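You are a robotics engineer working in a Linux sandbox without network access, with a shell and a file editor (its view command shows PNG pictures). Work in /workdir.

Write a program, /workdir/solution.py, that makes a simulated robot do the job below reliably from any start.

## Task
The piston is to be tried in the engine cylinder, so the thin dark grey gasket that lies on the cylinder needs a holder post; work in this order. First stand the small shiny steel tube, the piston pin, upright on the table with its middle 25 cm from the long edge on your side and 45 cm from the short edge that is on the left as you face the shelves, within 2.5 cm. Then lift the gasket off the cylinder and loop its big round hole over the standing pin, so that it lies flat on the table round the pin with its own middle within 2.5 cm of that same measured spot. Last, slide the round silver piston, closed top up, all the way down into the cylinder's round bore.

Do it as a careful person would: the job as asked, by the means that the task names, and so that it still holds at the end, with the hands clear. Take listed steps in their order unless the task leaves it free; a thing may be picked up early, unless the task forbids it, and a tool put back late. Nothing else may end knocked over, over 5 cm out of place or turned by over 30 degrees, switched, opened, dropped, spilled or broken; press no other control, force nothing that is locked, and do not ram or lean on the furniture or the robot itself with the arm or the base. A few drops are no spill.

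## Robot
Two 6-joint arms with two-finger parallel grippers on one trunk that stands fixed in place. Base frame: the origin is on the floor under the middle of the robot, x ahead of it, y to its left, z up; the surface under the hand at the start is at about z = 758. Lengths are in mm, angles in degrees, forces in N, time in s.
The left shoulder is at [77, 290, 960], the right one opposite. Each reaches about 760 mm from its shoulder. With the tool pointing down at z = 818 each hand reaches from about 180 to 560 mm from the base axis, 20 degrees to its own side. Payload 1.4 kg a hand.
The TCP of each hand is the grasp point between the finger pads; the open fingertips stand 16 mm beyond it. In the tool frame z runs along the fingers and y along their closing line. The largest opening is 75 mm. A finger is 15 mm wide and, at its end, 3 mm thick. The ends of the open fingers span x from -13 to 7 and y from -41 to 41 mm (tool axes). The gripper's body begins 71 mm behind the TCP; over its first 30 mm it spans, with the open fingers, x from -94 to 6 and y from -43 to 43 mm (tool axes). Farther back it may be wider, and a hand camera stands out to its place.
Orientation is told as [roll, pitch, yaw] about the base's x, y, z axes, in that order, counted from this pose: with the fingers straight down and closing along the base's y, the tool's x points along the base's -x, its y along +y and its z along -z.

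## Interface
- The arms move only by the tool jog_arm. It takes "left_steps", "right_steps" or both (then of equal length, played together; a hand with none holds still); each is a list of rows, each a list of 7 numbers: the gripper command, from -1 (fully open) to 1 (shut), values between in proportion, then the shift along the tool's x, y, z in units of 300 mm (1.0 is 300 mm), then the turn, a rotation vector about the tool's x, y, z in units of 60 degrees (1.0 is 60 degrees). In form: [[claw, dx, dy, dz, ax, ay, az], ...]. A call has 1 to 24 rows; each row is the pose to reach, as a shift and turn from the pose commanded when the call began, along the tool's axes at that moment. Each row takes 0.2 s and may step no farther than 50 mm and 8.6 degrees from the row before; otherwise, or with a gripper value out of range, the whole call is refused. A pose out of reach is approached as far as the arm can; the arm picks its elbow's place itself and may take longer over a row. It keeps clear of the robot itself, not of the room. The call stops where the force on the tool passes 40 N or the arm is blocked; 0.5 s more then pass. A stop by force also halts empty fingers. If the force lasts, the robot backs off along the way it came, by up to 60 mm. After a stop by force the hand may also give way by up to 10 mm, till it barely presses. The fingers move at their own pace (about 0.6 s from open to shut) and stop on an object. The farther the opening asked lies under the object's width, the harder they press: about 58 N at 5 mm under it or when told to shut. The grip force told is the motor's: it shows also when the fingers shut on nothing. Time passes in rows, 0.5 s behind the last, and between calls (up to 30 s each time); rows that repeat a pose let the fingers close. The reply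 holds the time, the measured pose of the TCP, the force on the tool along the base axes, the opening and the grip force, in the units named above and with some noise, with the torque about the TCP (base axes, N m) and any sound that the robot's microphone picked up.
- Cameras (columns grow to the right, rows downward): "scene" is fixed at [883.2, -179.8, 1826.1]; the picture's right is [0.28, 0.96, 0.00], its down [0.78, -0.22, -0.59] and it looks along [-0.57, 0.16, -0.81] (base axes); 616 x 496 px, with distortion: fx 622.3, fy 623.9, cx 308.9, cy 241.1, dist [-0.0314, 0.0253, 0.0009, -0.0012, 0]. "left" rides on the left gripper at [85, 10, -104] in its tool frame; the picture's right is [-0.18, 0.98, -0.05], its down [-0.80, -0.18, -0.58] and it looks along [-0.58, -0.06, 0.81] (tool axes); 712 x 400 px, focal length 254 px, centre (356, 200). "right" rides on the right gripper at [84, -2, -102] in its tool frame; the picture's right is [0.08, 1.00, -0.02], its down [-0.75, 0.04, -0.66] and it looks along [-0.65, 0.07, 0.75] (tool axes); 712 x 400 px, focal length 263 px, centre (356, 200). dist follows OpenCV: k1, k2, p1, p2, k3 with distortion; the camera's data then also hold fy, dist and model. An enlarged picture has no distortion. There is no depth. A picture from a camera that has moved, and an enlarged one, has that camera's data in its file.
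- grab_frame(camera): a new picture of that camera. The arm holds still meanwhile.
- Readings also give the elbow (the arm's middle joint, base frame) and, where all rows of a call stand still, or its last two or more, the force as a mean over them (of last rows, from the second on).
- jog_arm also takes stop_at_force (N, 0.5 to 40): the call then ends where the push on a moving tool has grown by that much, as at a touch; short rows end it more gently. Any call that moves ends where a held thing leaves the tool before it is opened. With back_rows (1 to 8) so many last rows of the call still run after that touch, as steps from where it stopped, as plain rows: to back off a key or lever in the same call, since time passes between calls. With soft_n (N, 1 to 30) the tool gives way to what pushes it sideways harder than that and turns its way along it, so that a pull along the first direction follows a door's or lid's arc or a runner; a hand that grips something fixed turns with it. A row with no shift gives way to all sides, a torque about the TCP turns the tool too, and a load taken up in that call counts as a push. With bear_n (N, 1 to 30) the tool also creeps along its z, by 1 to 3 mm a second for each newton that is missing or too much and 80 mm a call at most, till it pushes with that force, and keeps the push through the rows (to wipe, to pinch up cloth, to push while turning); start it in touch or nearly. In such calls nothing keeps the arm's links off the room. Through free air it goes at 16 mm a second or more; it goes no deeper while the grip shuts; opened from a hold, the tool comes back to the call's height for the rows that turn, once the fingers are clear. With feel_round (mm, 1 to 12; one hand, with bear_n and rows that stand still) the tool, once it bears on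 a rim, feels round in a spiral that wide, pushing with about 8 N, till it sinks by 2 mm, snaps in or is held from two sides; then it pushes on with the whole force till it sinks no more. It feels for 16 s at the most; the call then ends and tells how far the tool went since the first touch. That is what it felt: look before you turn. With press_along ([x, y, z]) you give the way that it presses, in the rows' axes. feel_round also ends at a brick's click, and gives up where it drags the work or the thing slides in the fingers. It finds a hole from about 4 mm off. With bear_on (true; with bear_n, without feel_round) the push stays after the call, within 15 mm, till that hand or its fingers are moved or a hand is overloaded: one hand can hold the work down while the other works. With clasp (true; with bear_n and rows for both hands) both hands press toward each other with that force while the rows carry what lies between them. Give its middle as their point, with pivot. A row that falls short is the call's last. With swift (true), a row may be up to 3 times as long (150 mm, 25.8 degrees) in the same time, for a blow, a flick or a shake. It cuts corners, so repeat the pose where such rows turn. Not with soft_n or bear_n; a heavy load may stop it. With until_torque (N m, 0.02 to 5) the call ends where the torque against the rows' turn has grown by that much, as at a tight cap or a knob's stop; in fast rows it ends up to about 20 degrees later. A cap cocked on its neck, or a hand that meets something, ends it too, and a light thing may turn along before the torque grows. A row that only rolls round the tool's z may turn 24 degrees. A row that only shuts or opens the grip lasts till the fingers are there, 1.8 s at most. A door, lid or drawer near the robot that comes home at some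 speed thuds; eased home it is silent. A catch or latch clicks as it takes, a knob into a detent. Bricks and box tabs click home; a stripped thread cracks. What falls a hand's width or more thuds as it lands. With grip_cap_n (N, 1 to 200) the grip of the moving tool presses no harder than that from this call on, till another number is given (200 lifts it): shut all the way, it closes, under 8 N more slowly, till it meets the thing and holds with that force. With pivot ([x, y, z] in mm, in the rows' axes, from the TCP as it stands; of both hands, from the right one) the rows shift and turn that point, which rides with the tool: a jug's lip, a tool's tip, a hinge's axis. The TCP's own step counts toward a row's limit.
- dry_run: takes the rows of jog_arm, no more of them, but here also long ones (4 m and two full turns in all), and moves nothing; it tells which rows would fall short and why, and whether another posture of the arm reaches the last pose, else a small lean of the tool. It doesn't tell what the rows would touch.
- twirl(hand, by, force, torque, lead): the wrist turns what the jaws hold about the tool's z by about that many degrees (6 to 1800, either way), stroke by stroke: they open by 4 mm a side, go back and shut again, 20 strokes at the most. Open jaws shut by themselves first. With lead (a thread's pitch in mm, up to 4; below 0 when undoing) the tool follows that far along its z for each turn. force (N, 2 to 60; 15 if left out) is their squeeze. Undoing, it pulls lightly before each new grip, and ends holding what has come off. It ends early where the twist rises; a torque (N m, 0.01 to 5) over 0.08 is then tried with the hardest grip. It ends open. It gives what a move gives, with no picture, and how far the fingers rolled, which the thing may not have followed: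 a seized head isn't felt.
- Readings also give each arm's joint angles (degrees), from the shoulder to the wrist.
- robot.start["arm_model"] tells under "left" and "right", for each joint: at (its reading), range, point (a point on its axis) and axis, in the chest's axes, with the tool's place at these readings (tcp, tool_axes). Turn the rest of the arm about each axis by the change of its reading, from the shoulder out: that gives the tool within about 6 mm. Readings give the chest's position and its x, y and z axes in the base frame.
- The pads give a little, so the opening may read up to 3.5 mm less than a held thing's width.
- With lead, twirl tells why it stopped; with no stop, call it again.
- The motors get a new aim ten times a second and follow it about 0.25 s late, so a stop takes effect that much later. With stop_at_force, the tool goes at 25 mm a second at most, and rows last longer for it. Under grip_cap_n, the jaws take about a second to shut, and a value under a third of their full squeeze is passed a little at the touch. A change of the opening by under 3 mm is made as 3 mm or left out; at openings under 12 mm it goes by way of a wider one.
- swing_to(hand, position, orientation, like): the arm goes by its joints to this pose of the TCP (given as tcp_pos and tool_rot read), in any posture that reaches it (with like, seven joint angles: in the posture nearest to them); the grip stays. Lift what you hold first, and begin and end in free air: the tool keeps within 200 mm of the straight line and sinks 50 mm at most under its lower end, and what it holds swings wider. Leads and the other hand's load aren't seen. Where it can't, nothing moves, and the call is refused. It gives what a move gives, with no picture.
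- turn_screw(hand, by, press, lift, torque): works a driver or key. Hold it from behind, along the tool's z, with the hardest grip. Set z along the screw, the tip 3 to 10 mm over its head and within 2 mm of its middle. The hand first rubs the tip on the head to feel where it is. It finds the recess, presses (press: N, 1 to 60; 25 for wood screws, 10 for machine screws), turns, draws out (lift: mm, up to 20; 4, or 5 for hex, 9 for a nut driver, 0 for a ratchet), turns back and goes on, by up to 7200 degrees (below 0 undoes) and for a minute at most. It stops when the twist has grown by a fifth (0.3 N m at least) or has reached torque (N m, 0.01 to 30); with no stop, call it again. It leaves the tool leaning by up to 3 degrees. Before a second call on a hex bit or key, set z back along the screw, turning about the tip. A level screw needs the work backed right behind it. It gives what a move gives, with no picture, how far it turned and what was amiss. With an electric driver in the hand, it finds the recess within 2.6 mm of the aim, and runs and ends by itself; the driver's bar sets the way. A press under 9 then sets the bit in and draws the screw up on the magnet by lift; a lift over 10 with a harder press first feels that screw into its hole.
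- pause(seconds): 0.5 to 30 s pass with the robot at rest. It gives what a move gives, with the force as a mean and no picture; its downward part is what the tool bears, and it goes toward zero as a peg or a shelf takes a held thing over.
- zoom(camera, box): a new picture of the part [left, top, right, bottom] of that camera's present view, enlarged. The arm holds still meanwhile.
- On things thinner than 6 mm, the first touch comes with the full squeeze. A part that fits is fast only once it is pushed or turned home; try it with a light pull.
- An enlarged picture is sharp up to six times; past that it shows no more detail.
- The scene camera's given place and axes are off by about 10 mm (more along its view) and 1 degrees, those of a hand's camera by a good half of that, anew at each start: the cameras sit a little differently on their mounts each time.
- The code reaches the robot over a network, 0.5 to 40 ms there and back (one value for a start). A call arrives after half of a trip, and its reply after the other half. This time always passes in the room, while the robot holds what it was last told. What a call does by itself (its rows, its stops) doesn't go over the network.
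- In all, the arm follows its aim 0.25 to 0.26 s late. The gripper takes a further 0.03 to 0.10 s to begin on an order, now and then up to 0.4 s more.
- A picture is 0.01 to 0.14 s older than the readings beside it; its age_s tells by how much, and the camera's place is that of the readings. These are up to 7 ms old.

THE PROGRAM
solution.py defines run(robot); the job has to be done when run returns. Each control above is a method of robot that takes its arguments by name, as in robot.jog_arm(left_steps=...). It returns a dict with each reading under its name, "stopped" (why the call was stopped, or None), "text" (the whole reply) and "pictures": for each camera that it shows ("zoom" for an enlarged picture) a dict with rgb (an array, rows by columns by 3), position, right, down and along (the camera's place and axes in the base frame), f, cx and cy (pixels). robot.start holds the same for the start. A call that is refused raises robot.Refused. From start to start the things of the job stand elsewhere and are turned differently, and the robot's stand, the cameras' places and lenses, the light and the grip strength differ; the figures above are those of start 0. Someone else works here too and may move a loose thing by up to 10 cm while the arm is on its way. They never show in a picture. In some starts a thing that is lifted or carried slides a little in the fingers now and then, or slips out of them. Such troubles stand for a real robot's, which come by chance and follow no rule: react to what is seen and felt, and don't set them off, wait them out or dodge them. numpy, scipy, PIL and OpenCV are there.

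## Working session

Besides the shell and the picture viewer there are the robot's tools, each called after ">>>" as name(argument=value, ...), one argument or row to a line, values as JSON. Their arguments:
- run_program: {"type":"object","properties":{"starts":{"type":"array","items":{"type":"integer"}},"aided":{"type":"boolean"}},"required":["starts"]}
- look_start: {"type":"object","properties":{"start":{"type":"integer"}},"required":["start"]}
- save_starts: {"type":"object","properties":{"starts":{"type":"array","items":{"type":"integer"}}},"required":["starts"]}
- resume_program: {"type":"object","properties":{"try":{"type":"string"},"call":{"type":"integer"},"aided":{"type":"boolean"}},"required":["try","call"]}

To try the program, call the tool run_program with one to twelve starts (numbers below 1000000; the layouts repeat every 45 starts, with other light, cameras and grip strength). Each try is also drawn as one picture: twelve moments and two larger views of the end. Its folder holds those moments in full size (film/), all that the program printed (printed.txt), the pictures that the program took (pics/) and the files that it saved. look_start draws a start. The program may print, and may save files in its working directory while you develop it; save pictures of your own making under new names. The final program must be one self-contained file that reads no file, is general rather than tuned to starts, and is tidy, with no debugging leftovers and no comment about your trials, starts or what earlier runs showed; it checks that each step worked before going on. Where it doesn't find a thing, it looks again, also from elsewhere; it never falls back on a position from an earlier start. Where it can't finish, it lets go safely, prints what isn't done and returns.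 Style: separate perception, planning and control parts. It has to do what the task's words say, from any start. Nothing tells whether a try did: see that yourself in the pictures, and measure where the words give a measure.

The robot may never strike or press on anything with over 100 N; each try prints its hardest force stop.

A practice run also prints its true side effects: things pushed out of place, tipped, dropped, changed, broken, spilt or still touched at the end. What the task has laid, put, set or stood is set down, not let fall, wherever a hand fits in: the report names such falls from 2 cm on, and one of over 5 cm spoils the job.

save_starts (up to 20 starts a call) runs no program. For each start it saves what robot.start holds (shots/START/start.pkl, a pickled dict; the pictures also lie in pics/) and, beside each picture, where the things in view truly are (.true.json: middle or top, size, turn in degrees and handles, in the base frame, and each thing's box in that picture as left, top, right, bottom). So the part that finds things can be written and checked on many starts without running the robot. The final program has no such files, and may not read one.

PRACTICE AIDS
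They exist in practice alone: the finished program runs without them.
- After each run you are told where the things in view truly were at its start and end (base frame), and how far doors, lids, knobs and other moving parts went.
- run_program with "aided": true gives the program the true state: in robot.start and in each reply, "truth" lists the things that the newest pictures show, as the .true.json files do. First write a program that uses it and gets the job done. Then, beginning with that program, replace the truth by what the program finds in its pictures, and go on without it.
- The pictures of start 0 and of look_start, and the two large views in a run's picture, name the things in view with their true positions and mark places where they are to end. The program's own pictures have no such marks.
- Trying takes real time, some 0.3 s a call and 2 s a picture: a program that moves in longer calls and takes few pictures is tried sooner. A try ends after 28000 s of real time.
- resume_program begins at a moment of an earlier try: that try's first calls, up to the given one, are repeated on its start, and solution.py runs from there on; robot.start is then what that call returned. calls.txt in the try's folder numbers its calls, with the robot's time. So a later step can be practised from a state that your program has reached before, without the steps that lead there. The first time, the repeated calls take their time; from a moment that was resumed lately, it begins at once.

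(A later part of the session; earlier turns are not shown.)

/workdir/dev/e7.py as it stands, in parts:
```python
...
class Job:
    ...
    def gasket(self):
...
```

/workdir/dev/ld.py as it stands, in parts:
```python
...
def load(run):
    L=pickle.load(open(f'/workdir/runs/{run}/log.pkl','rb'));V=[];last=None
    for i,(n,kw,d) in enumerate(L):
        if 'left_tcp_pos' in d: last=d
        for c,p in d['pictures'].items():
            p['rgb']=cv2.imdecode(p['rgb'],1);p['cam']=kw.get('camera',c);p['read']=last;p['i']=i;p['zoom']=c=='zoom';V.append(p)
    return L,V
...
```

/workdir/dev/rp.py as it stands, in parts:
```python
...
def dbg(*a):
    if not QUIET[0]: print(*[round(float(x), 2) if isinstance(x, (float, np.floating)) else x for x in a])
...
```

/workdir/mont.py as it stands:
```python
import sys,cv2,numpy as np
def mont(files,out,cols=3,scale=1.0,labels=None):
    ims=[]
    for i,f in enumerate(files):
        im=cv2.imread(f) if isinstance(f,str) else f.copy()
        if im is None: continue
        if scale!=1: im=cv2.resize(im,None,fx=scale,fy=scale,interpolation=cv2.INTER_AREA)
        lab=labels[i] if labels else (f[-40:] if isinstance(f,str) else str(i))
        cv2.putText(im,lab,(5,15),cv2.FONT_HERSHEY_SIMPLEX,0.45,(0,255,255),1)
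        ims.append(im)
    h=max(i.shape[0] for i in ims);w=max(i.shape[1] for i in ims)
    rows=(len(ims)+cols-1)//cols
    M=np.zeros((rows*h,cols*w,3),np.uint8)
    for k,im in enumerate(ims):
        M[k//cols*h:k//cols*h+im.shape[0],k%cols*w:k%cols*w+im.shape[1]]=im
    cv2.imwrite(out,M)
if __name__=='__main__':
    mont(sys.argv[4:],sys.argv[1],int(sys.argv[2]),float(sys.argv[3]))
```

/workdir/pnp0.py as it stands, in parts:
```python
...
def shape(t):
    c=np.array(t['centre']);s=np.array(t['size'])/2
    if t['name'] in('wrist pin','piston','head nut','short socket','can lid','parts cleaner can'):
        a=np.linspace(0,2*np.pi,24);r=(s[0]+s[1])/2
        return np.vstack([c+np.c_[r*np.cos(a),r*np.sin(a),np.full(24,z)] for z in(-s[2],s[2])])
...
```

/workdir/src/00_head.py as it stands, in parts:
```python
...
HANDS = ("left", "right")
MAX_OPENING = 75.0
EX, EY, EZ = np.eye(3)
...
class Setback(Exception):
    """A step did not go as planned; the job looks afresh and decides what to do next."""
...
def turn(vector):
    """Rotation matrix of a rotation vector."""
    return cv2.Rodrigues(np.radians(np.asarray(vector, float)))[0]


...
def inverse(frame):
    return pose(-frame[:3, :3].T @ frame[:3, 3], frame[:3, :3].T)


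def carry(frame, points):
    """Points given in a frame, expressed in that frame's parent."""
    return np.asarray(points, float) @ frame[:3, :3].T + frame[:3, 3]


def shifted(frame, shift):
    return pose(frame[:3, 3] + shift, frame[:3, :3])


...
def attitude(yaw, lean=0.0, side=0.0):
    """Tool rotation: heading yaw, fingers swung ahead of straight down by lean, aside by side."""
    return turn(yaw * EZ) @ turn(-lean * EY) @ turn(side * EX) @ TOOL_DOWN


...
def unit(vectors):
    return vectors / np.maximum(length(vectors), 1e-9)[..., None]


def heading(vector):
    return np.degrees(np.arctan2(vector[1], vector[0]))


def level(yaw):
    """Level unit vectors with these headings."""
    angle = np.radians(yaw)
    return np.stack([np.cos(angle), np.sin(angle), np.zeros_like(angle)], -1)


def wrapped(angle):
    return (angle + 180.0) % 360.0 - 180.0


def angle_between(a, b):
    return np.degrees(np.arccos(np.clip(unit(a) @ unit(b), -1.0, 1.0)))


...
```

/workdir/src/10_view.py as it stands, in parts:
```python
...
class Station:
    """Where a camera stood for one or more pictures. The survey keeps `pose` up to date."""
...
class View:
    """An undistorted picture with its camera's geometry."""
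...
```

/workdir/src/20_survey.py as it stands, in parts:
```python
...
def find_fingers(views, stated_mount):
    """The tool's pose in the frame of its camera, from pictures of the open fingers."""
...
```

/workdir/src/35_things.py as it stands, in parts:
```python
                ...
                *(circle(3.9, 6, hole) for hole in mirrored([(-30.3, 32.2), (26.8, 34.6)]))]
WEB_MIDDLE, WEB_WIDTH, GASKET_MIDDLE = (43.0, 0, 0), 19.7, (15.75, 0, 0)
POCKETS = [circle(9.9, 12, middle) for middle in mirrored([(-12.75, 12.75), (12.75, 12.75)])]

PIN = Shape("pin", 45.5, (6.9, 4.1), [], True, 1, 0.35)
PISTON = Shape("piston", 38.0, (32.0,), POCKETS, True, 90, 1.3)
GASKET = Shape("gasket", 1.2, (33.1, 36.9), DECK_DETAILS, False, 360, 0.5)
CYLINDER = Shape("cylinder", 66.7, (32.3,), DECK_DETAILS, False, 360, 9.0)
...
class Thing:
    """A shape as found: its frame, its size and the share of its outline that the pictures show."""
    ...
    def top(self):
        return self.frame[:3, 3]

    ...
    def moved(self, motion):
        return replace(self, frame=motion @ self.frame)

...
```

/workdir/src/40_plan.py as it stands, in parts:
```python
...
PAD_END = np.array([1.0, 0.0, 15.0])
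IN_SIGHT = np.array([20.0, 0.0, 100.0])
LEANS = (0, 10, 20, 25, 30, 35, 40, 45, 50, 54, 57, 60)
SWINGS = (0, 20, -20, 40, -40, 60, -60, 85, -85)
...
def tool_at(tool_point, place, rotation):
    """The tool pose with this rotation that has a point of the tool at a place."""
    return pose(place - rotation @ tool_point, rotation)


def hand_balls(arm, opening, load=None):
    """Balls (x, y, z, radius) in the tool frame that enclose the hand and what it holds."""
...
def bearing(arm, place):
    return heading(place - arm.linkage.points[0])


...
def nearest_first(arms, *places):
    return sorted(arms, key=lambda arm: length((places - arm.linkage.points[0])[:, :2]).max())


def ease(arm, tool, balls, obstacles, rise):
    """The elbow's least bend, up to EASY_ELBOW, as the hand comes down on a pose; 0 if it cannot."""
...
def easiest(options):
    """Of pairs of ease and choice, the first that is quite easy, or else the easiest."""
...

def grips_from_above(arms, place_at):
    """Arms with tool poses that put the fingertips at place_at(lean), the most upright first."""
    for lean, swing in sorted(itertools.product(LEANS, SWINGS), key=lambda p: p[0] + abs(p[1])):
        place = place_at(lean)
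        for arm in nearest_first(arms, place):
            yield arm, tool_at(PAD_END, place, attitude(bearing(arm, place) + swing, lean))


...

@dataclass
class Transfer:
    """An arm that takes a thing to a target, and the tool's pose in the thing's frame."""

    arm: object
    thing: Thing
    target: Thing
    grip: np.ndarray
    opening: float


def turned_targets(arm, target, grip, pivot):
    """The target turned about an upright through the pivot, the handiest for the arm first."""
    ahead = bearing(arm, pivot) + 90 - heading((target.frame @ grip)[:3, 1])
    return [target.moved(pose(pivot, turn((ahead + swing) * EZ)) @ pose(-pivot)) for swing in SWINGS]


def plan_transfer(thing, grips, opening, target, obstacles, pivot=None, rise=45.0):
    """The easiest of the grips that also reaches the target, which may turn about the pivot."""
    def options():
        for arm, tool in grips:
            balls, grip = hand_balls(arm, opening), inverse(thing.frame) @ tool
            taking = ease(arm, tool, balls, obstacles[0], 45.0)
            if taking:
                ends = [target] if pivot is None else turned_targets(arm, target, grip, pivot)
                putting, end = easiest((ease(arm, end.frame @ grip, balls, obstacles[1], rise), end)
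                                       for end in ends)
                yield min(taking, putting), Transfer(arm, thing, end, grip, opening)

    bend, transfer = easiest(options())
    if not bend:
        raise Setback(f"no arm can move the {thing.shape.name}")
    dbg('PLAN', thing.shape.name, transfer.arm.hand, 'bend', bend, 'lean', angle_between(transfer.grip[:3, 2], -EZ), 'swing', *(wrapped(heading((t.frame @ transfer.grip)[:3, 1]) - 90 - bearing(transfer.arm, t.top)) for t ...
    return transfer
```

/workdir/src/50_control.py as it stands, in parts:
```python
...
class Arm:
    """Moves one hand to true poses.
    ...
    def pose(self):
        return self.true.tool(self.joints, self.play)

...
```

```bash
cd /workdir && grep -v cand runs/018_start0/dbg.txt | awk '$1>=41' | cut -c1-170
```

```text
41 INSPECT pin [494.18  74.85 808.45] [-0.39  0.27 -0.24] 0.03 1.08 0.98
41 PLAN pin left bend 50.0 lean 10.0 swing 0.0 0.0
42    l 92.8 [487.4   83.45 890.55] lead [-0.13 -0.82 -0.03  0.02 -0.25 -0.26] F [ 0.7 -0.5 -1.1] w 45.0 0.0 
43    l 95.3 [494.44  76.75 828.65] lead [ 0.22  0.73 -0.64  0.28  0.52  0.39] F [-4.7  2.8 -0.6] w 45.0 0.1 
44 GLANCE pin [493.91  74.87 808.44] [-0.27  0.02 -0.01] 0.04 1.0
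45    l 96.9 [494.55  74.99 816.97] lead [ 0.21  0.67  0.41 -0.25  0.42  0.25] F [0.6 0.5 0.7] w 45.0 0.0 
45      miss [-0.63 -0.12 -1.53] [ 0.21  0.09 -0.  ]
46    l 97.8 [493.47  74.86 817.92] lead [ 0.05 -0.1   0.32 -0.29 -0.08  0.05] F [ 2.7 -0.6 -0.1] w 45.0 0.1 
46      miss [ 0.44  0.01 -2.49] [ 0.26 -0.23  0.03]
47 GLANCE pin [494.65  74.88 808.41] [ 0.73  0.02 -0.03] 0.05 0.98
48    l 99.9 [494.93  74.83 783.49] lead [ 0.06  0.66  0.41 -0.3   0.26  0.04] F [-0.6  1.1  0.9] w 45.0 0.1 
48      miss [-0.28  0.05 -1.08] [ 0.26 -0.05  0.02]
49    l 102.3 [493.18  76.2  779.29] lead [ 0.07  0.34 -0.06  0.01  0.14  0.06] F [-5.9  3.1 -0.6] w 14.0 28.2 
50    l 104.2 [492.99  76.21 775.15] lead [ 0.06 -0.99 -0.71  0.34  0.07 -0.04] F [ 0.   0.8 -2.3] w 14.0 28.6 
51 TRUTH {'st pin': ([489.0, 86.0, 797.0], 175.0, 1)}
51 HOLD pin [ 0.39 -0.53 -1.51] 1.0 tilted [-0.57  0.08 -0.66] [ 1.67 -1.08 57.27] 1.0
52    l 107.6 [395.67 119.99 778.65] lead [ 0.24  0.77 -0.07  0.14  0.09 -0.02] F [-0.1  1.2  1.1] w 14.0 28.7 
53 TRUTH {'st pin': ([392.0, 129.0, 803.0], 174.0, 0)}
53 HOLD pin [ 0.59 -0.21 -0.42] 1.0 tilted [-0.26  0.35  0.3 ] [ 0.7  -0.6  57.29] 1.0
54    l 109.2 [394.34 120.27 766.24] lead [ 0.24  0.72 -0.19  0.05  0.   -0.06] F [-0.1  0.6  0.6] w 14.0 28.3 
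54      miss [ 0.68 -1.47 -0.24] [-0.02  0.09 -0.15]
55    l 110.1 [395.43 119.49 765.64] lead [ 0.06 -0.08 -0.28  0.25 -0.28 -0.04] F [ 2.1 -0.6 -0.1] w 14.0 28.7 
55      miss [-0.41 -0.68  0.36] [ 0.21  0.41 -0.13]
56    l 111.2 [394.44 120.03 764.15] lead [ 0.15  0.47 -0.68  0.36 -0.33 -0.07] F [-6.2  4.5  1.2] w 14.0 28.5 
57    l 112.3 [394.39 118.27 762.04] lead [ 0.33  0.41 -0.47 -0.16 -0.    0.15] F [-3.5  2.2 -0.1] w 14.0 28.3 
58    l 113.5 [396.44 118.16 760.37] lead [0.23 0.45 0.13 0.09 0.33 0.44] F [ 0.6 -0.5  0.3] w 14.0 28.4 
59    l 114.6 [393.96 119.49 757.57] lead [ 0.2   0.42 -0.04  0.12  0.27  0.45] F [-1.8  1.5  1. ] w 14.0 28.1 
60    l 115.7 [394.04 119.8  757.08] lead [ 0.15  0.72 -0.04 -0.36  0.12  0.42] F [-2.7  2.   2. ] w 14.0 28.8 
61    l 116.8 [394.42 119.6  756.97] lead [ 0.16  1.    0.   -0.81 -0.28  0.38] F [-0.8  0.8  3.3] w 14.0 29.0 
62    l 117.9 [394.25 119.14 756.64] lead [ 0.12  1.23  0.07 -1.25 -0.5   0.31] F [-2.   1.8  4.8] w 14.0 28.3 
63    l 119.5 [391.58 120.79 779.34] lead [ 0.14  0.09 -0.01 -0.07  0.01  0.04] F [0.1 0.9 1.6] w 14.0 28.7 
64    l 120.8 [391.58 120.83 779.34] lead [ 0.09  0.08  0.   -0.08  0.01  0.09] F [-0.1  0.9  0.9] w 40.0 0.1 
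65    l 123.1 [391.18 120.5  827.75] lead [-0.01 -0.94 -0.16  0.07 -0.04 -0.11] F [ 0.6 -0.7 -2.6] w 40.0 0.0 
66 TRUTH {'st pin': ([390.0, 128.0, 782.0], 174.0, 0)}
66 GLANCE pin [392.59 119.77 809.25] [-2.42  0.97 -0.07] -0.95 1.0
67    l 128.1 [ 230.97  481.5  1003.5 ] lead [-0.28  0.34 -0.57  0.39 -0.54 -0.15] F [-2.2 -3.  -3.2] w 40.0 0.0 
68    r 132.9 [ 363.25 -157.25  912.52] lead [ 0.12  0.43 -0.46  0.14 -0.33 -0.36] F [-3.  -1.3 -0.7] w 75.0 0.0 
71    r 137.0 [ 370.97 -172.82  911.56] lead [-0.26 -0.43 -0.03  0.26 -0.02  0.3 ] F [3.5 1.4 0.1] w 75.0 0.1 
73 INSPECT gasket [ 354.04 -154.01  827.84] [-0.21  0.46 -0.33] -93.57 1.0 0.91
73 SLIDE [ 2.89 42.42 -0.  ]
73 PLAN gasket right bend 50.0 lean 0.0 swing -29.97 -35.97
74    r 138.9 [ 370.06 -173.07  911.37] lead [-0.17 -0.44 -0.12  0.26  0.03  0.29] F [4.2 0.6 0.7] w 0.0 42.7 
75    r 140.8 [ 350.41 -196.3   849.56] lead [-0.44 -0.48  0.25 -0.24  0.18 -0.52] F [ 3.1  1.5 -0.7] w 0.0 42.6 
76 GLANCE gasket [ 355.23 -154.98  827.87] [ 1.19 -0.97  0.03] -93.99 0.9
77    r 142.4 [ 351.66 -196.45  836.46] lead [-0.21  0.51  0.44 -0.37  0.17 -0.22] F [0.  0.9 2. ] w 0.0 42.5 
77      miss [ 0.58 -1.4  -0.59] [ 0.04 -0.01 -0.26]
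78    r 143.3 [ 351.72 -197.11  836.44] lead [-0.08 -0.    0.01 -0.07  0.46  0.02] F [3.6 1.2 0. ] w 0.0 42.7 
78      miss [ 0.53 -0.73 -0.58] [ 0.25  0.01 -0.28]
79    r 144.6 [ 352.09 -198.03  834.06] lead [-0.33  0.56  0.44 -0.45 -0.15 -0.14] F [0.1 1.  1.2] w 0.0 43.0 
80    r 146.0 [ 352.88 -197.99  830.69] lead [-0.34  0.49  0.49 -0.35 -0.38 -0.1 ] F [0.4 0.8 1.5] w 0.0 42.8 
81    r 147.3 [ 352.5  -198.01  828.97] lead [-0.36  0.65  0.65 -0.6  -0.48 -0.07] F [0.7 1.1 3.1] w 0.0 43.0 
82    r 148.6 [ 352.31 -197.41  828.73] lead [-0.17  0.92  0.97 -1.16 -0.23 -0.07] F [1.3 0.7 6. ] w 0.0 43.2 
83    r 149.9 [ 352.35 -197.39  828.62] lead [-0.09  1.3   1.16 -1.58  0.16 -0.05] F [3.1 1.2 7.8] w 0.0 42.1 
84    r 151.4 [ 352.39 -197.68  828.63] lead [-0.08  1.23  0.81 -1.55  0.76 -0.05] F [ 0.3 -0.8  7.4] w 0.0 42.6 
85    r 155.4 [ 352.22 -167.95  828.64] lead [ 0.87  2.06 -0.03 -2.39 -1.11  1.05] F [-3.3 -3.4  5.3] w 0.0 42.8 
86    r 157.3 [ 354.64 -159.47  828.75] lead [ 0.55  1.71  0.23 -3.63 -1.53  0.98] F [-3.2 -3.4  6.5] w 0.0 42.2 
87    r 158.6 [ 355.79 -157.19  828.8 ] lead [ 0.56  1.63  0.3  -3.75 -1.74  0.72] F [-0.1 -2.7  6.6] w 0.0 42.2 
88    r 160.2 [ 355.88 -158.55  829.04] lead [ 0.06  0.65  0.48 -0.93  0.2   0.14] F [ 0.7 -0.5  3.9] w 0.0 43.1 
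89    r 161.7 [ 355.77 -158.8   829.34] lead [ 0.03  0.07 -0.03 -0.03  0.   -0.07] F [2.4 0.  1.6] w 0.0 42.3 
90    r 163.2 [ 355.59 -157.58  851.88] lead [-0.13 -0.77 -0.52  0.41 -0.47 -0.3 ] F [-0.5  0.3 -2.2] w 0.0 42.8 
91 TRUTH {'gasket': ([356.0, -128.0, 825.0], -92.0, 0)}
91 SLIDE [-0.6  6.9 -0. ]
91 PLAN gasket right bend 50.0 lean 35.0 swing -34.4 -0.21
92    r 164.8 [ 355.91 -157.76  852.22] lead [-0.05 -0.62 -0.58  0.49 -0.34 -0.22] F [-0.2  0.1 -1.1] w 31.0 0.1 
93    r 167.4 [ 354.52 -161.8   848.29] lead [ 0.36 -0.32  0.23 -0.19  0.8   0.34] F [3.2 1.6 0.3] w 31.0 0.1 
94 GLANCE gasket [ 355.97 -119.01  826.39] [-1.11 -0.54 -1.92] -93.08 0.83
95    r 168.9 [ 352.8  -163.    832.36] lead [ 0.17  0.44  0.21 -0.29  0.53  0.12] F [ 0.4 -1.1  2. ] w 31.0 0.1 
95      miss [0.85 1.1  1.03] [-0.13 -0.31  0.16]
96    r 169.9 [ 352.77 -162.83  832.34] lead [-0.    0.02 -0.   -0.52 -0.26 -0.08] F [ 0.1 -0.4  0.7] w 31.0 0.1 
96      miss [0.88 0.92 1.05] [-0.2  -0.32  0.2 ]
97    r 170.8 [ 352.7  -162.71  832.31] lead [-0.02 -0.01  0.01 -0.75 -0.35 -0.02] F [-1.  -1.9  0. ] w 31.0 0.0 
97      miss [0.96 0.81 1.08] [-0.24 -0.34  0.2 ]
98    r 171.7 [ 355.27 -161.13  833.53] lead [ 0.07  0.08 -0.05 -0.18 -0.08  0.07] F [-0.2  1.1  0.6] w 31.0 0.1 
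98      miss [-1.61 -0.78 -0.13] [-0.64  0.31  0.17]
99    r 172.6 [ 353.18 -162.4   832.54] lead [ 0.08 -0.07  0.   -0.13  0.05  0.01] F [-1.2 -1.7 -0.9] w 31.0 0.1 
99      miss [0.48 0.5  0.85] [-0.32 -0.2   0.17]
100    r 173.5 [ 353.18 -162.4   832.54] lead [ 0.    0.    0.   -0.27 -0.04  0.  ] F [-1.1 -0.9 -1.4] w 31.0 0.0 
100      miss [0.48 0.5  0.85] [-0.32 -0.2   0.17]
101    r 174.5 [ 353.25 -162.02  832.51] lead [ 0.15  0.02 -0.02 -0.3   0.1  -0.02] F [ 0.8  0.2 -0.8] w 31.0 0.1 
102 GLANCE gasket [ 356.75 -119.69  826.2 ] [ 0.79 -0.68 -0.2 ] -92.86 0.87
103    r 175.8 [ 361.73 -160.26  830.31] lead [-0.03  1.24  1.13  0.02 -0.38 -0.06] F [-2.   0.3  6.6] w 31.0 0.1 
104    r 177.3 [ 361.85 -160.59  829.65] lead [-0.19  1.98  1.47  1.1  -1.51  0.28] F [-2.3  0.4  8.9] w 31.0 0.9 
105    r 178.9 [ 361.5  -160.55  829.15] lead [-0.11  2.74  1.63  2.38 -2.06  0.6 ] F [-4.1 -1.1 13.5] w 31.0 0.3 
106    r 180.4 [ 361.4  -160.29  828.72] lead [-0.1   3.32  1.98  3.27 -2.51  0.93] F [-4.2 -2.5 15.2] w 31.0 0.2 
106      miss [-6.79 -2.31 -6.52] [-0.46  1.72  0.01]
107    r 181.3 [ 359.05 -158.8   830.4 ] lead [ 0.09  0.31  0.6   3.12 -2.02  0.35] F [2.4 1.2 1. ] w 31.0 0.0 
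107      miss [-4.44 -3.8  -8.2 ] [-0.59  0.81 -0.71]
108    r 182.2 [ 356.43 -162.68  830.03] lead [-0.04  0.09  0.2   2.82 -0.21  0.06] F [ 1.1  0.  -0.2] w 31.0 0.2 
108      miss [-1.82  0.08 -7.83] [ 0.45  0.17 -0.45]
109    r 183.1 [ 355.46 -163.15  830.19] lead [-0.07  0.05  0.15  2.58 -0.43  0.  ] F [-0.3 -0.7 -0.5] w 31.0 0.1 
109      miss [-0.85  0.55 -8.  ] [ 0.61 -0.14 -0.47]
109 Traceback (most recent call last):
  File "solution.py", line 1574, in run
    try: _run(rec)
         ~~~~^^^^^
  File "solution.py", line 1535, in run
    job.loop_gasket()
    ~~~~~~~~~~~~~~~^^
  File "solution.py", line 1488, in loop_gasket
    self.pick_up(plan, WEB_WIDTH * gasket.scale, 15)
    ~~~~~~~~~~~~^^^^^^^^^^^^^^^^^^^^^^^^^^^^^^^^^^^^
  File "solution.py", line 1414, in pick_up
    raise Setback(f"the fingers do not get round the {thing.shape.name}")
<run_path>.Setback: the fingers do not get round the gasket
109 real 256.18 cpu 26.07
```

```bash
cd /workdir && grep -v cand runs/018_start17/dbg.txt | awk '$1>=68' | grep -v '^ ' | cut -c1-170 | head -52; python3 mont.py v/a.png 2 1.0 $(ls runs/018_start0/pics/*.png | tail -1) $(ls runs/018_start17/pics/*.png | tail -1)
```

```text
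68 GLANCE pin [467.89 154.29 805.21] [-0.08  0.19 -0.1 ] -3.4 1.0
69    l 131.0 [ 229.92  483.31 1003.11] lead [ 0.41  0.02 -0.34  0.22  0.22  0.38] F [-0.5 -2.6 -2.1] w 38.9 0.1 
70    r 136.4 [ 579.17 -149.26  918.43] lead [ 0.13 -0.03  0.85 -0.42 -0.14 -0.29] F [-8.9 -2.9 -2.5] w 74.9 0.0 
73    r 139.3 [ 573.1  -136.71  918.88] lead [ 0.13  1.43 -1.69  0.89  0.29  0.38] F [-6.1 -2.3 -2. ] w 74.9 0.1 
75 INSPECT gasket [ 591.15 -120.49  833.09] [-1.86 -1.01  0.69] -90.45 1.02 0.91
75 SLIDE [ 2.2  44.66 -0.  ]
75 PLAN gasket right bend 50.0 lean 35.0 swing -19.12 -23.24
76    r 141.5 [ 573.94 -136.33  918.25] lead [ 0.08  0.92 -0.81  0.33  0.07  0.21] F [-3.9 -0.7 -0.8] w 0.0 40.0 
77    r 143.4 [ 590.61 -161.77  854.16] lead [-0.08 -0.72  0.4  -0.09  0.32 -0.02] F [5.6 2.3 0.3] w 0.0 39.8 
78 GLANCE gasket [ 589.35 -119.8   831.57] [-1.8   0.69 -1.52] -90.23 0.92
79    r 145.0 [ 587.7  -163.99  840.41] lead [-0.13  0.87  0.08 -0.39  0.22 -0.04] F [-0.9  0.7  1.3] w 0.0 40.4 
79      miss [ 1.47  0.53 -0.84] [ 0.15 -0.12 -0.13]
80    r 145.9 [ 589.74 -163.79  841.67] lead [ 0.03  0.04 -0.   -0.17  0.08  0.11] F [ 0.5 -0.2  0. ] w 0.0 40.7 
80      miss [-0.57  0.33 -2.1 ] [ 0.06  0.38 -0.19]
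81    r 147.2 [ 589.04 -163.77  840.23] lead [-0.03  0.84 -0.43  0.19  0.    0.24] F [-3.  -1.4 -0.3] w 0.0 40.3 
82    r 148.3 [ 588.3  -163.86  837.34] lead [-0.03  0.95 -0.56 -0.05  0.09  0.2 ] F [-2.  -1.2  1.4] w 0.0 40.2 
83    r 149.7 [ 589.19 -163.59  835.69] lead [-0.03  1.1  -0.11 -0.19  0.06  0.17] F [-1.1  0.3  2.4] w 0.0 40.6 
84    r 150.8 [ 590.91 -163.08  835.34] lead [-0.06  1.34  0.05  0.16  0.05  0.13] F [-0.5 -0.7  2.6] w 0.0 40.1 
85    r 152.1 [ 591.21 -163.48  835.1 ] lead [-0.15  1.38  0.48  0.48 -0.2   0.05] F [-4.6 -1.9  4.3] w 0.0 40.4 
86    r 153.7 [ 590.18 -163.18  834.44] lead [ 0.04  2.2   1.49  2.98 -0.72  0.1 ] F [-0.9 -1.2  6.1] w 0.0 39.9 
87    r 157.6 [ 592.56 -132.42  834.26] lead [ 1.11  3.11  0.59  2.86 -2.49  1.1 ] F [-4.7 -4.6  5.8] w 0.0 40.4 
88    r 159.5 [ 592.31 -118.1   834.3 ] lead [ 0.8   2.65  1.16  1.88 -3.01  0.7 ] F [-4.1 -3.8  5.6] w 0.0 40.4 
89    r 161.1 [ 592.87 -119.15  834.84] lead [ 0.06  1.07  1.01  1.27 -0.73 -0.  ] F [-8.4 -3.7  1.9] w 0.0 39.6 
90    r 162.6 [ 593.32 -119.65  835.9 ] lead [ 0.04 -0.02  0.29 -0.29 -0.08  0.03] F [-0.9 -0.5 -0.2] w 0.0 40.0 
91    r 164.1 [ 592.76 -120.02  855.21] lead [ 0.09 -1.33  0.12 -0.12  0.01 -0.17] F [-0.1  0.4 -1.8] w 0.0 39.6 
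92 SLIDE [-0.58  2.38  0.  ]
92 PLAN gasket right bend 50.0 lean 35.0 swing -20.99 -20.18
93    r 165.8 [ 593.67 -119.66  859.95] lead [ 0.08 -0.71 -0.19  0.23  0.05 -0.14] F [5.  2.3 0.2] w 31.0 0.1 
94    r 167.3 [ 594.12 -119.57  854.34] lead [-0.17  0.79  0.57 -0.23 -0.22 -0.2 ] F [0.1 0.6 1.6] w 31.0 0.1 
95 GLANCE gasket [592.12 -80.34 830.15] [-0.23 -2.12 -0.97] -88.56 0.88
96    r 168.9 [ 594.28 -123.19  840.49] lead [-0.09  0.56  0.87 -0.61 -0.08  0.08] F [1.  1.3 2. ] w 31.0 0.0 
97    r 170.1 [ 592.63 -124.05  836.95] lead [-0.13  0.52  0.98 -0.88  0.31  0.34] F [-0.1  1.3  2.4] w 31.0 0.2 
97      miss [0.59 0.07 0.2 ] [-0.04 -0.19  0.18]
98 GLANCE gasket [591.85 -79.91 830.8 ] [-0.27  0.44  0.65] -88.63 0.89
99    r 171.4 [ 595.81 -123.31  835.2 ] lead [-0.09  0.95  1.42 -1.1   0.16 -0.02] F [ 0.3 -0.2  2.5] w 31.0 0.1 
100    r 172.9 [ 600.67 -122.3   834.84] lead [-0.    1.37  1.63  0.37 -0.16  0.06] F [3.3 1.2 4.5] w 31.0 0.2 
101    r 174.5 [ 600.05 -122.43  834.22] lead [-0.    1.99  1.27  2.7  -0.76  0.13] F [-1.  -1.4  5.1] w 31.0 0.0 
102    r 176.0 [ 599.84 -121.82  834.18] lead [ 0.11  2.33  0.93  3.86 -0.85  0.38] F [-1.4 -0.1  4.6] w 31.0 0.1 
102      miss [-6.95 -1.73 -7.38] [-0.52  1.71 -0.08]
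103    r 176.9 [ 594.32 -123.5   835.4 ] lead [-0.05  0.38  0.19  3.34 -0.93  0.07] F [9.7 3.8 1. ] w 31.0 0.1 
103      miss [-1.42 -0.05 -8.6 ] [-0.12  0.45 -0.21]
104    r 177.8 [ 590.49 -124.51  835.16] lead [-0.02  0.17  0.02  2.5  -0.91  0.01] F [4.1 1.5 1.2] w 31.0 0.1 
104      miss [ 2.41  0.96 -8.36] [ 0.09 -0.43 -0.29]
105    r 178.8 [ 592.9  -123.89  836.15] lead [-0.01 -0.12  0.1  -0.11 -0.1  -0.01] F [-1.4 -1.4 -1.4] w 31.0 0.1 
105      miss [-0.    0.34 -9.35] [-0.03  0.11 -0.24]
105 Traceback (most recent call last):
<run_path>.Setback: the fingers do not get round the gasket
105 real 250.8 cpu 25.47
```

View /workdir/v/a.png

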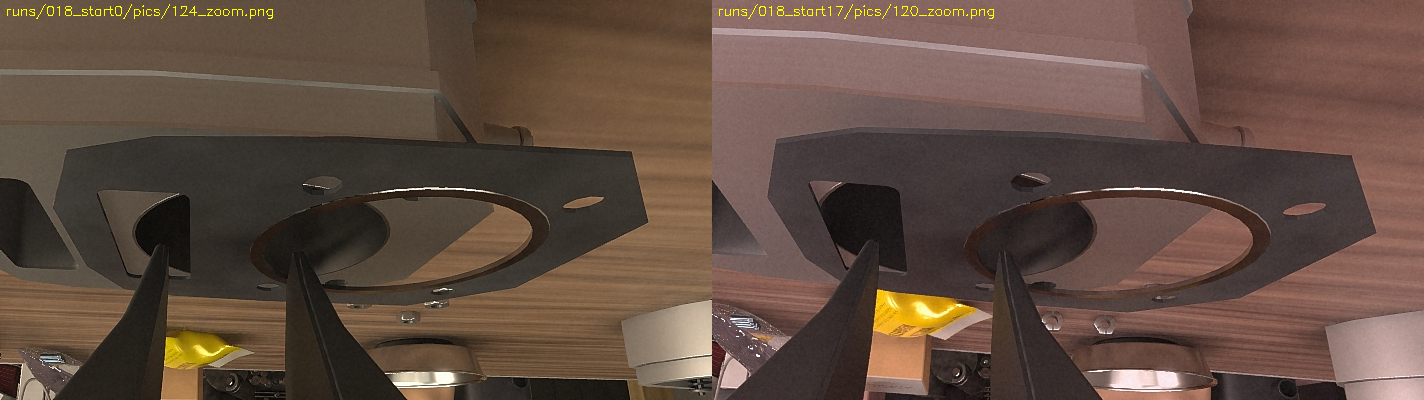

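View /workdir/runs/018_start0/film.png

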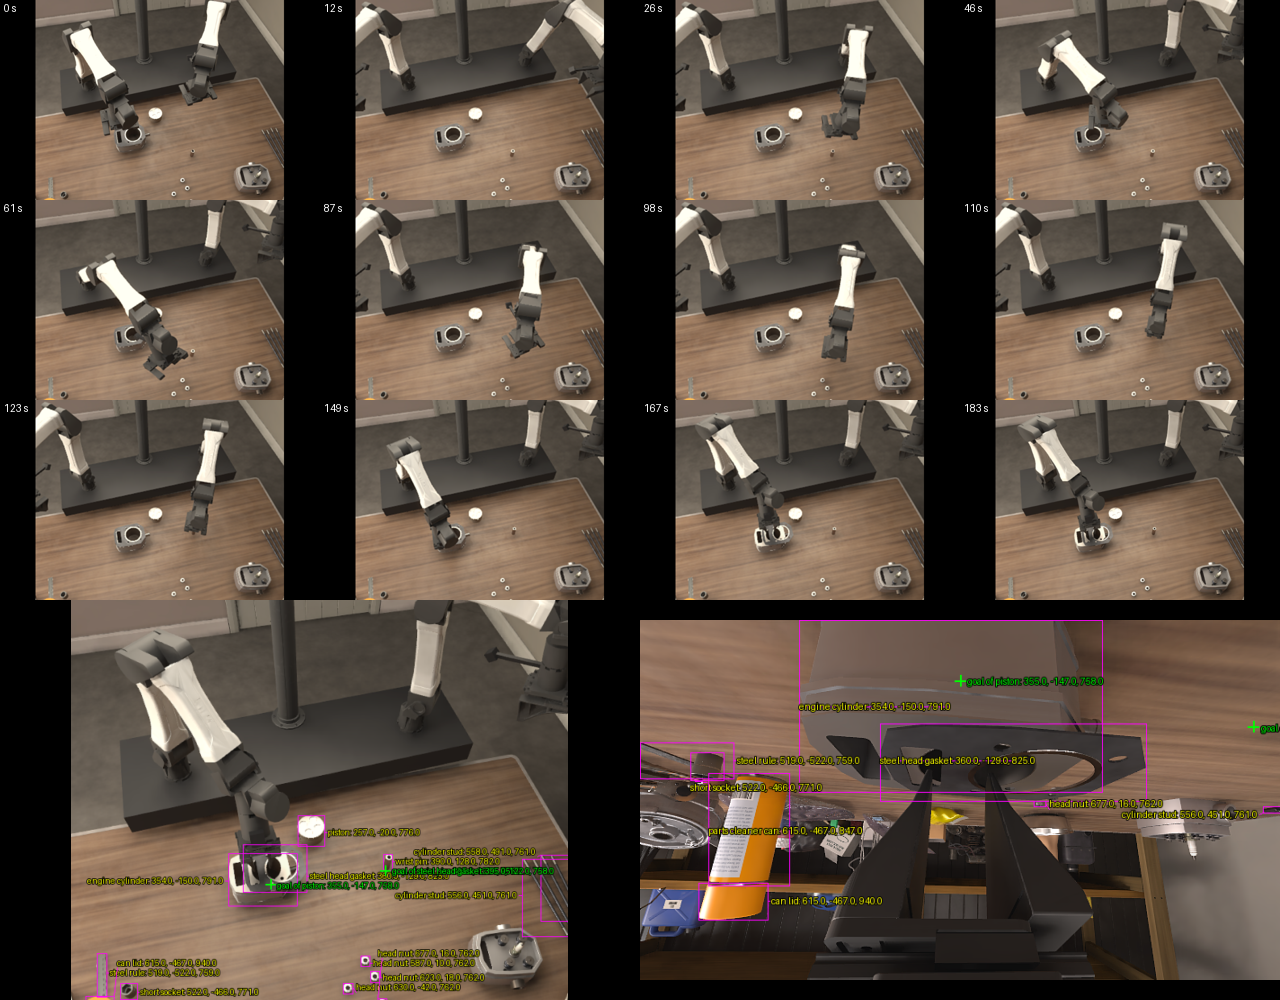

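```bash
cd /workdir && ls shots | tr '\n' ' ' && python3 - <<'E'
s=open('src/35_things.py').read()
s=s.replace("WEB_MIDDLE, WEB_WIDTH, GASKET_MIDDLE = (43.0, 0, 0), 19.7, (15.75, 0, 0)\n","GASKET_MIDDLE = (15.75, 0, 0)\nGASKET_WALLS = {180: 17.6, 135: 20.6, -135: 20.6}  # widths of the ring, by heading from its hole\n")
open('src/35_things.py','w').write(s)
s=open('src/40_plan.py').read()
a=s.index('def grips_from_above')
s=s[:a]+'''@dataclass
class Grip:
    """A way to hold a thing: the tool's pose in the thing's frame, and the width it closes on."""

    arm: object
    tool: np.ndarray
    width: float
    opening: float
    squeeze: float

    def on(self, thing, above=0.0):
        return shifted(thing.frame @ self.tool, above * EZ)


def barrel_grips(arms, thing, depth_at, opening, squeeze):
    """Grips on a standing round thing, down to depth_at(lean), the most upright first."""
    for lean, swing in sorted(itertools.product(LEANS, SWINGS), key=lambda p: p[0] + abs(p[1])):
        place = thing.top - depth_at(lean) * EZ
        for arm in nearest_first(arms, place):
            tool = tool_at(PAD_END, place, attitude(bearing(arm, place) + swing, lean))
            yield Grip(arm, inverse(thing.frame) @ tool, 2 * thing.radius, opening, squeeze)


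def pin_grips(arms, pin):
    """Grips on the pin, less deep where the camera would come near the table."""
    return barrel_grips(arms, pin, lambda lean: np.interp(lean, (40, 60), (26, 8)), 45, 30)


def piston_grips(arms, piston):
    return barrel_grips(arms, piston, lambda lean: 11 - lean / 20, MAX_OPENING, 200)


def wall_grips(arms, gasket, walls):
    """Grips across a wall of the gasket's ring, one finger in the hole and one outside."""
    for lean, wall in itertools.product(LEANS, walls):
        width = gasket.scale * GASKET_WALLS[wall]
        place = gasket.top + (gasket.radius + width / 2 + 2) * level(gasket.yaw + wall) - 4.5 * EZ
        for arm in nearest_first(arms, place):
            swing = wrapped(2 * (gasket.yaw + wall + 90 - bearing(arm, place))) / 2
            tool = tool_at(FINGERTIP, place, attitude(bearing(arm, place) + swing, lean))
            yield Grip(arm, inverse(gasket.frame) @ tool, width, width + 14, 20)


def sliding_touches(arms, gasket, way):
    """Poses of the shut fingertips on the gasket, behind its hole, for sliding it this way."""
    place = gasket.top - (gasket.radius + 14) * unit(way)
    for lean, swing in sorted(itertools.product(LEANS, SWINGS), key=lambda p: p[0] + abs(p[1])):
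        for arm in nearest_first(arms, place):
            tool = tool_at(FINGERTIP, place, attitude(bearing(arm, place) + swing, lean))
            yield Grip(arm, inverse(gasket.frame) @ tool, 0, 0, 200)


def slide_needed(gasket, cylinder, wall):
    """The shift that leaves a finger's room between this wall of the gasket and the cylinder."""
    outward = level(gasket.yaw + wall)
    beyond = ((cylinder.skin - cylinder.top) @ outward).max() + FINGER_ROOM - gasket.radius
    return (cylinder.top + beyond * outward - gasket.top) * [1, 1, 0]


def turned_targets(grip, target, pivot):
    """The target turned about an upright through the pivot, the handiest for the arm first."""
    ahead = bearing(grip.arm, pivot) + 90 - heading(grip.on(target)[:3, 1])
    return [target.moved(pose(pivot, turn((ahead + swing) * EZ)) @ pose(-pivot)) for swing in SWINGS]


def transfers(thing, grips, target, obstacles, pivot=None, rise=45.0):
    """For each grip that can take the thing: its ease, the grip and the target as best turned."""
    for grip in grips:
        arm, balls = grip.arm, hand_balls(grip.arm, grip.opening)
        taking = ease(arm, grip.on(thing), balls, obstacles[0], 45.0)
        if taking:
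            ends = [target] if pivot is None else turned_targets(grip, target, pivot)
            putting, end = easiest((ease(arm, grip.on(end), balls, obstacles[1], rise), end)
                                   for end in ends)
            yield min(taking, putting), (grip, end)


def plan_transfer(thing, *conditions):
    bend, choice = easiest(transfers(thing, *conditions))
    if not bend:
        raise Setback(f"no arm can move the {thing.shape.name}")
    dbg('PLAN', thing.shape.name, choice[0].arm.hand, 'bend', bend, 'lean', angle_between(choice[0].tool[:3, 2], -EZ), 'swing', *(wrapped(heading(choice[0].on(t)[:3, 1]) - 90 - bearing(choice[0].arm, t.top)) for t in (thing, choice[1])))  #DBG
    return choice


'''
s=s.replace("IN_SIGHT =","FINGERTIP = np.array([5.0, 0.0, 16.0])\nFINGER_ROOM = 20.0\nIN_SIGHT =")
open('src/40_plan.py','w').write(s)
E
cat > dev/lay.py <<'E'
exec(open('/workdir/dev/rp.py').read())
class R: pass
def layout(n):
    st=pickle.load(open(f'shots/{n}/start.pkl','rb')); r=R(); r.start=st; T={}
    for f in glob.glob(f'shots/{n}/pics/*.true.json'):
        d=json.load(open(f))
        for t in (d if isinstance(d,list) else d['things']): T[t['name']]=t
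    arms=[Arm(r,h) for h in HANDS]
    for a in arms: p=st['pictures'][a.hand]; a.true.tool_in_camera=find_fingers([View(Station(a.hand,p),p)],a.true.stated_mount)
    return arms,T
if __name__=='__main__':
    arms,T=layout(0)
    for k in ('wrist pin','piston','steel head gasket','engine cylinder','cylinder bore','folding table top'): print(T[k])
E
python3 dev/lay.py
```

```text
0 1 10 11 12 13 14 15 16 17 18 19 2 20 21 22 23 24 25 26 27 28 29 3 4 5 6 7 8 9 {'name': 'wrist pin', 'centre': [491.0, 84.0, 782.0], 'size': [15.0, 14.0, 49.0], 'yaw': 175.0, 'tilt': 0, 'foot_top_z': [757.0, 806.0], 'box': [334, 222, 345, 251]}
{'name': 'piston', 'centre': [257.0, -20.0, 776.0], 'size': [64.0, 64.0, 38.0], 'yaw': -75.0, 'tilt': 0, 'foot_top_z': [758.0, 795.0], 'box': [156, 45, 240, 120]}
{'name': 'steel head gasket', 'centre': [354.0, -162.0, 825.0], 'size': [135.0, 103.0, 1.0], 'yaw': -92.0, 'tilt': 0, 'foot_top_z': [824.0, 826.0], 'box': [21, 159, 173, 236]}
{'name': 'engine cylinder', 'centre': [354.0, -150.0, 791.0], 'size': [154.0, 104.0, 67.0], 'yaw': -92.0, 'tilt': 0, 'foot_top_z': [757.0, 824.0], 'box': [36, 134, 198, 227]}
{'name': 'cylinder bore', 'top': [355.0, -147.0, 758.0], 'size': [64.0, 64.0], 'yaw': -104.0}
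{'name': 'folding table top', 'top': [580.0, -342.0, 758.0], 'size': [1770.0, 870.0], 'yaw': -92.0}
```

```bash
cd /workdir && cat >> dev/lay.py <<'E'
def world(T):
    g,c,p,s,b,tt=(T[k] for k in ('steel head gasket','engine cylinder','wrist pin','piston','cylinder bore','folding table top'))
    sc=c['size'][2]/66.7; sg=g['size'][0]/135; sp=p['size'][2]/45.5
    cyl=Thing(CYLINDER,pose((*b['top'][:2],760+66.7*sc),turn(c['yaw']*EZ)),sc)
    gas=Thing(GASKET,pose(cyl.top+1.2*EZ,turn(g['yaw']*EZ)),sg)
    pin=Thing(PIN,pose((*p['centre'][:2],760+45.5*sp)),sp); pis=Thing(PISTON,pose((*s['centre'][:2],760+38*sc)),sc)
    spot=carry(pose((*tt['top'][:2],760),turn(tt['yaw']*EZ)),(-460,-210,0))
    return cyl,gas,pin,pis,spot
E
cat > dev/t.py <<'E'
__name__='x'; import sys; sys.modules['x']=sys.modules['__main__']
exec(open('/workdir/dev/lay.py').read())
for n in range(int(sys.argv[1]),30,2):
    try: arms,T=layout(n); cyl,gas,pin,pis,spot=world(T)
    except KeyError as e: print(n,'missing',e); continue
    t0=time.time(); out=[]
    def d(e,ch): return '%s lean %2.0f bend %2.0f'%(ch[0].arm.hand[0],angle_between(ch[0].tool[:3,2],-EZ),e) if e else '     NONE        '
    tp=replace(pin,frame=pose(spot+pin.height*EZ))
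    out.append(d(*easiest(transfers(pin,pin_grips(arms,pin),tp,[[cyl,pis]]*2,spot))))
    for wall in GASKET_WALLS:
        sl=gas.moved(pose(slide_needed(gas,cyl,wall))); tg=replace(gas,frame=pose(spot+(-10,0,1.2)))
        out.append(d(*easiest(transfers(sl,wall_grips(arms,sl,[wall]),tg,[[tp,pis],[tp,pis,cyl]],spot,70))))
    out.append(d(*easiest(transfers(pis,piston_grips(arms,pis),replace(pis,frame=pose(cyl.top+14*EZ)),[[cyl,tp],[tp]],cyl.top))))
    print('%2d'%n,cyl.top[:2].round(),spot[:2].round(),' | '.join(out),'%.0fs'%(time.time()-t0))
E
python3 dev/t.py 0 > v/p0.txt & python3 dev/t.py 1 > v/p1.txt; wait; sort -n v/p0.txt v/p1.txt
```

```text
 0 [ 355. -147.] [386. 125.] l lean 10 bend 50 | r lean  0 bend 50 | r lean  0 bend 50 | l lean  0 bend 50 | r lean  0 bend 50 0s
 1 [ 414. -102.] [434. 172.] l lean 10 bend 50 | l lean 10 bend 50 | l lean 25 bend 50 | l lean  0 bend 50 | r lean  0 bend 50 1s
 2 [494.  -2.] [406. 237.] l lean 20 bend 50 | l lean 10 bend 50 | l lean 25 bend 50 | l lean  0 bend 50 | l lean 20 bend 50 1s
 3 [ 500. -160.] [487. 119.] l lean 20 bend 50 | r lean 35 bend 50 | l lean 45 bend 38 | r lean 35 bend 50 | r lean  0 bend 50 1s
 4 [ 572. -148.] [449. 140.] l lean 60 bend 50 | r lean 35 bend 50 |      NONE         | r lean 30 bend 50 | r lean 25 bend 50 2s
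 5 [607. -81.] [447. 192.] l lean 45 bend 50 | l lean 45 bend 48 |      NONE         | r lean 45 bend 50 | r lean 40 bend 50 3s
 6 [518. -72.] [443. 167.] l lean 40 bend 50 | l lean 30 bend 50 | l lean 40 bend 50 | r lean 35 bend 50 | r lean 20 bend 50 2s
7 missing 'folding table top'
8 missing 'cylinder bore'
 9 [452. -86.] [448. 190.] l lean 10 bend 50 | l lean 20 bend 50 | l lean 30 bend 50 | l lean  0 bend 50 | r lean  0 bend 50 0s
10 [ 540. -178.] [409. 116.] l lean 25 bend 50 | r lean 25 bend 50 |      NONE         | r lean 10 bend 50 | r lean 20 bend 50 1s
11 missing 'cylinder bore'
12 [ 556. -183.] [464. 102.] l lean 54 bend 50 | r lean 30 bend 50 |      NONE         | r lean 30 bend 50 | r lean 20 bend 50 1s
13 missing 'cylinder bore'
14 missing 'cylinder bore'
15 missing 'cylinder bore'
16 missing 'cylinder bore'
17 [ 583. -127.] [456. 147.] l lean 30 bend 50 | r lean 40 bend 50 |      NONE         | r lean 35 bend 50 | r lean 30 bend 50 2s
18 missing 'cylinder bore'
19 missing 'cylinder bore'
20 missing 'cylinder bore'
21 missing 'steel head gasket'
22 [ 524. -125.] [414. 152.] l lean 50 bend 50 | r lean 25 bend 50 |      NONE         | r lean 30 bend 50 | r lean 20 bend 50 2s
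23 missing 'cylinder bore'
24 missing 'cylinder bore'
25 missing 'cylinder bore'
26 [574. -21.] [432. 243.] l lean 35 bend 50 | l lean 30 bend 50 | l lean 45 bend 50 | r lean 45 bend 50 | r lean 35 bend 50 2s
27 [513. -38.] [360. 195.] l lean  0 bend 50 | l lean 20 bend 50 | l lean 25 bend 50 | l lean 20 bend 50 | r lean 20 bend 50 1s
28 [356. -44.] [375. 233.] l lean  0 bend 50 | l lean  0 bend 50 | l lean 10 bend 50 | l lean  0 bend 50 | l lean  0 bend 50 0s
29 missing 'cylinder bore'
```

```bash
cd /workdir && python3 - <<'E'
s=open('dev/lay.py').read()
s=s.replace("def world(T):\n","""def world(T):
    c=T['engine cylinder']; T.setdefault('cylinder bore',{'top':np.array(c['centre'])-3.5*level(c['yaw'])}); T.setdefault('steel head gasket',{'size':[135],'yaw':c['yaw']})
""")
open('dev/lay.py','w').write(s)
E
sed -i 's/for n in range(int(sys.argv\[1\]),30,2):/for n in [8,11,13,14,15,16,18,19,20,21,23,24,25,29][int(sys.argv[1])::2]:/' dev/t.py; python3 dev/t.py 0 > v/p0.txt & python3 dev/t.py 1 > v/p1.txt; wait; sort -n v/p0.txt v/p1.txt
```

```text
 8 [639. -92.] [466. 182.] l lean 40 bend 50 |      NONE         |      NONE         | r lean 40 bend 47 | r lean 45 bend 50 3s
11 [548.  44.] [444. 257.] l lean 40 bend 50 | l lean 20 bend 50 | l lean 35 bend 50 | l lean  0 bend 50 | l lean 30 bend 50 2s
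13 [513. -14.] [435. 225.] l lean 30 bend 50 | l lean 20 bend 50 | l lean 35 bend 50 | l lean  0 bend 50 | r lean 25 bend 50 1s
14 [558. -43.] [395. 226.] l lean 30 bend 50 | l lean 35 bend 50 | l lean 45 bend 50 | r lean 40 bend 50 | r lean 30 bend 50 2s
15 [ 430. -170.] [434. 107.] l lean 20 bend 50 | r lean 20 bend 50 | r lean 20 bend 50 | r lean 20 bend 50 | r lean  0 bend 50 1s
16 [408. -87.] [384. 187.] l lean 25 bend 50 | l lean 10 bend 50 | l lean 20 bend 50 | l lean  0 bend 50 | r lean  0 bend 50 1s
18 [408. -76.] [395. 197.] l lean 30 bend 50 | l lean 10 bend 50 | l lean 20 bend 50 | l lean  0 bend 50 | r lean  0 bend 50 0s
19 [543. -14.] [469. 203.] l lean 20 bend 50 | l lean 25 bend 50 | l lean 40 bend 50 | l lean 20 bend 50 | r lean 30 bend 50 2s
20 [487. -39.] [439. 233.] l lean 30 bend 50 | l lean 20 bend 50 | l lean 30 bend 50 | l lean  0 bend 50 | r lean 20 bend 50 1s
21 missing 'engine cylinder'
23 [517.  -9.] [442. 260.] l lean 50 bend 50 | l lean 20 bend 50 | l lean 35 bend 50 | l lean  0 bend 50 | r lean 25 bend 50 1s
24 [ 626. -125.] [487. 138.] l lean 30 bend 50 | r lean 45 bend 50 |      NONE         | r lean 40 bend 50 | r lean 35 bend 50 2s
25 [508.  -3.] [415. 225.] l lean 10 bend 50 | l lean 20 bend 50 | l lean 30 bend 50 | l lean 25 bend 50 | r lean 25 bend 50 1s
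29 [ 603. -187.] [477. 101.]      NONE         | r lean 35 bend 50 |      NONE         | r lean 30 bend 50 | r lean 30 bend 50 3s
```

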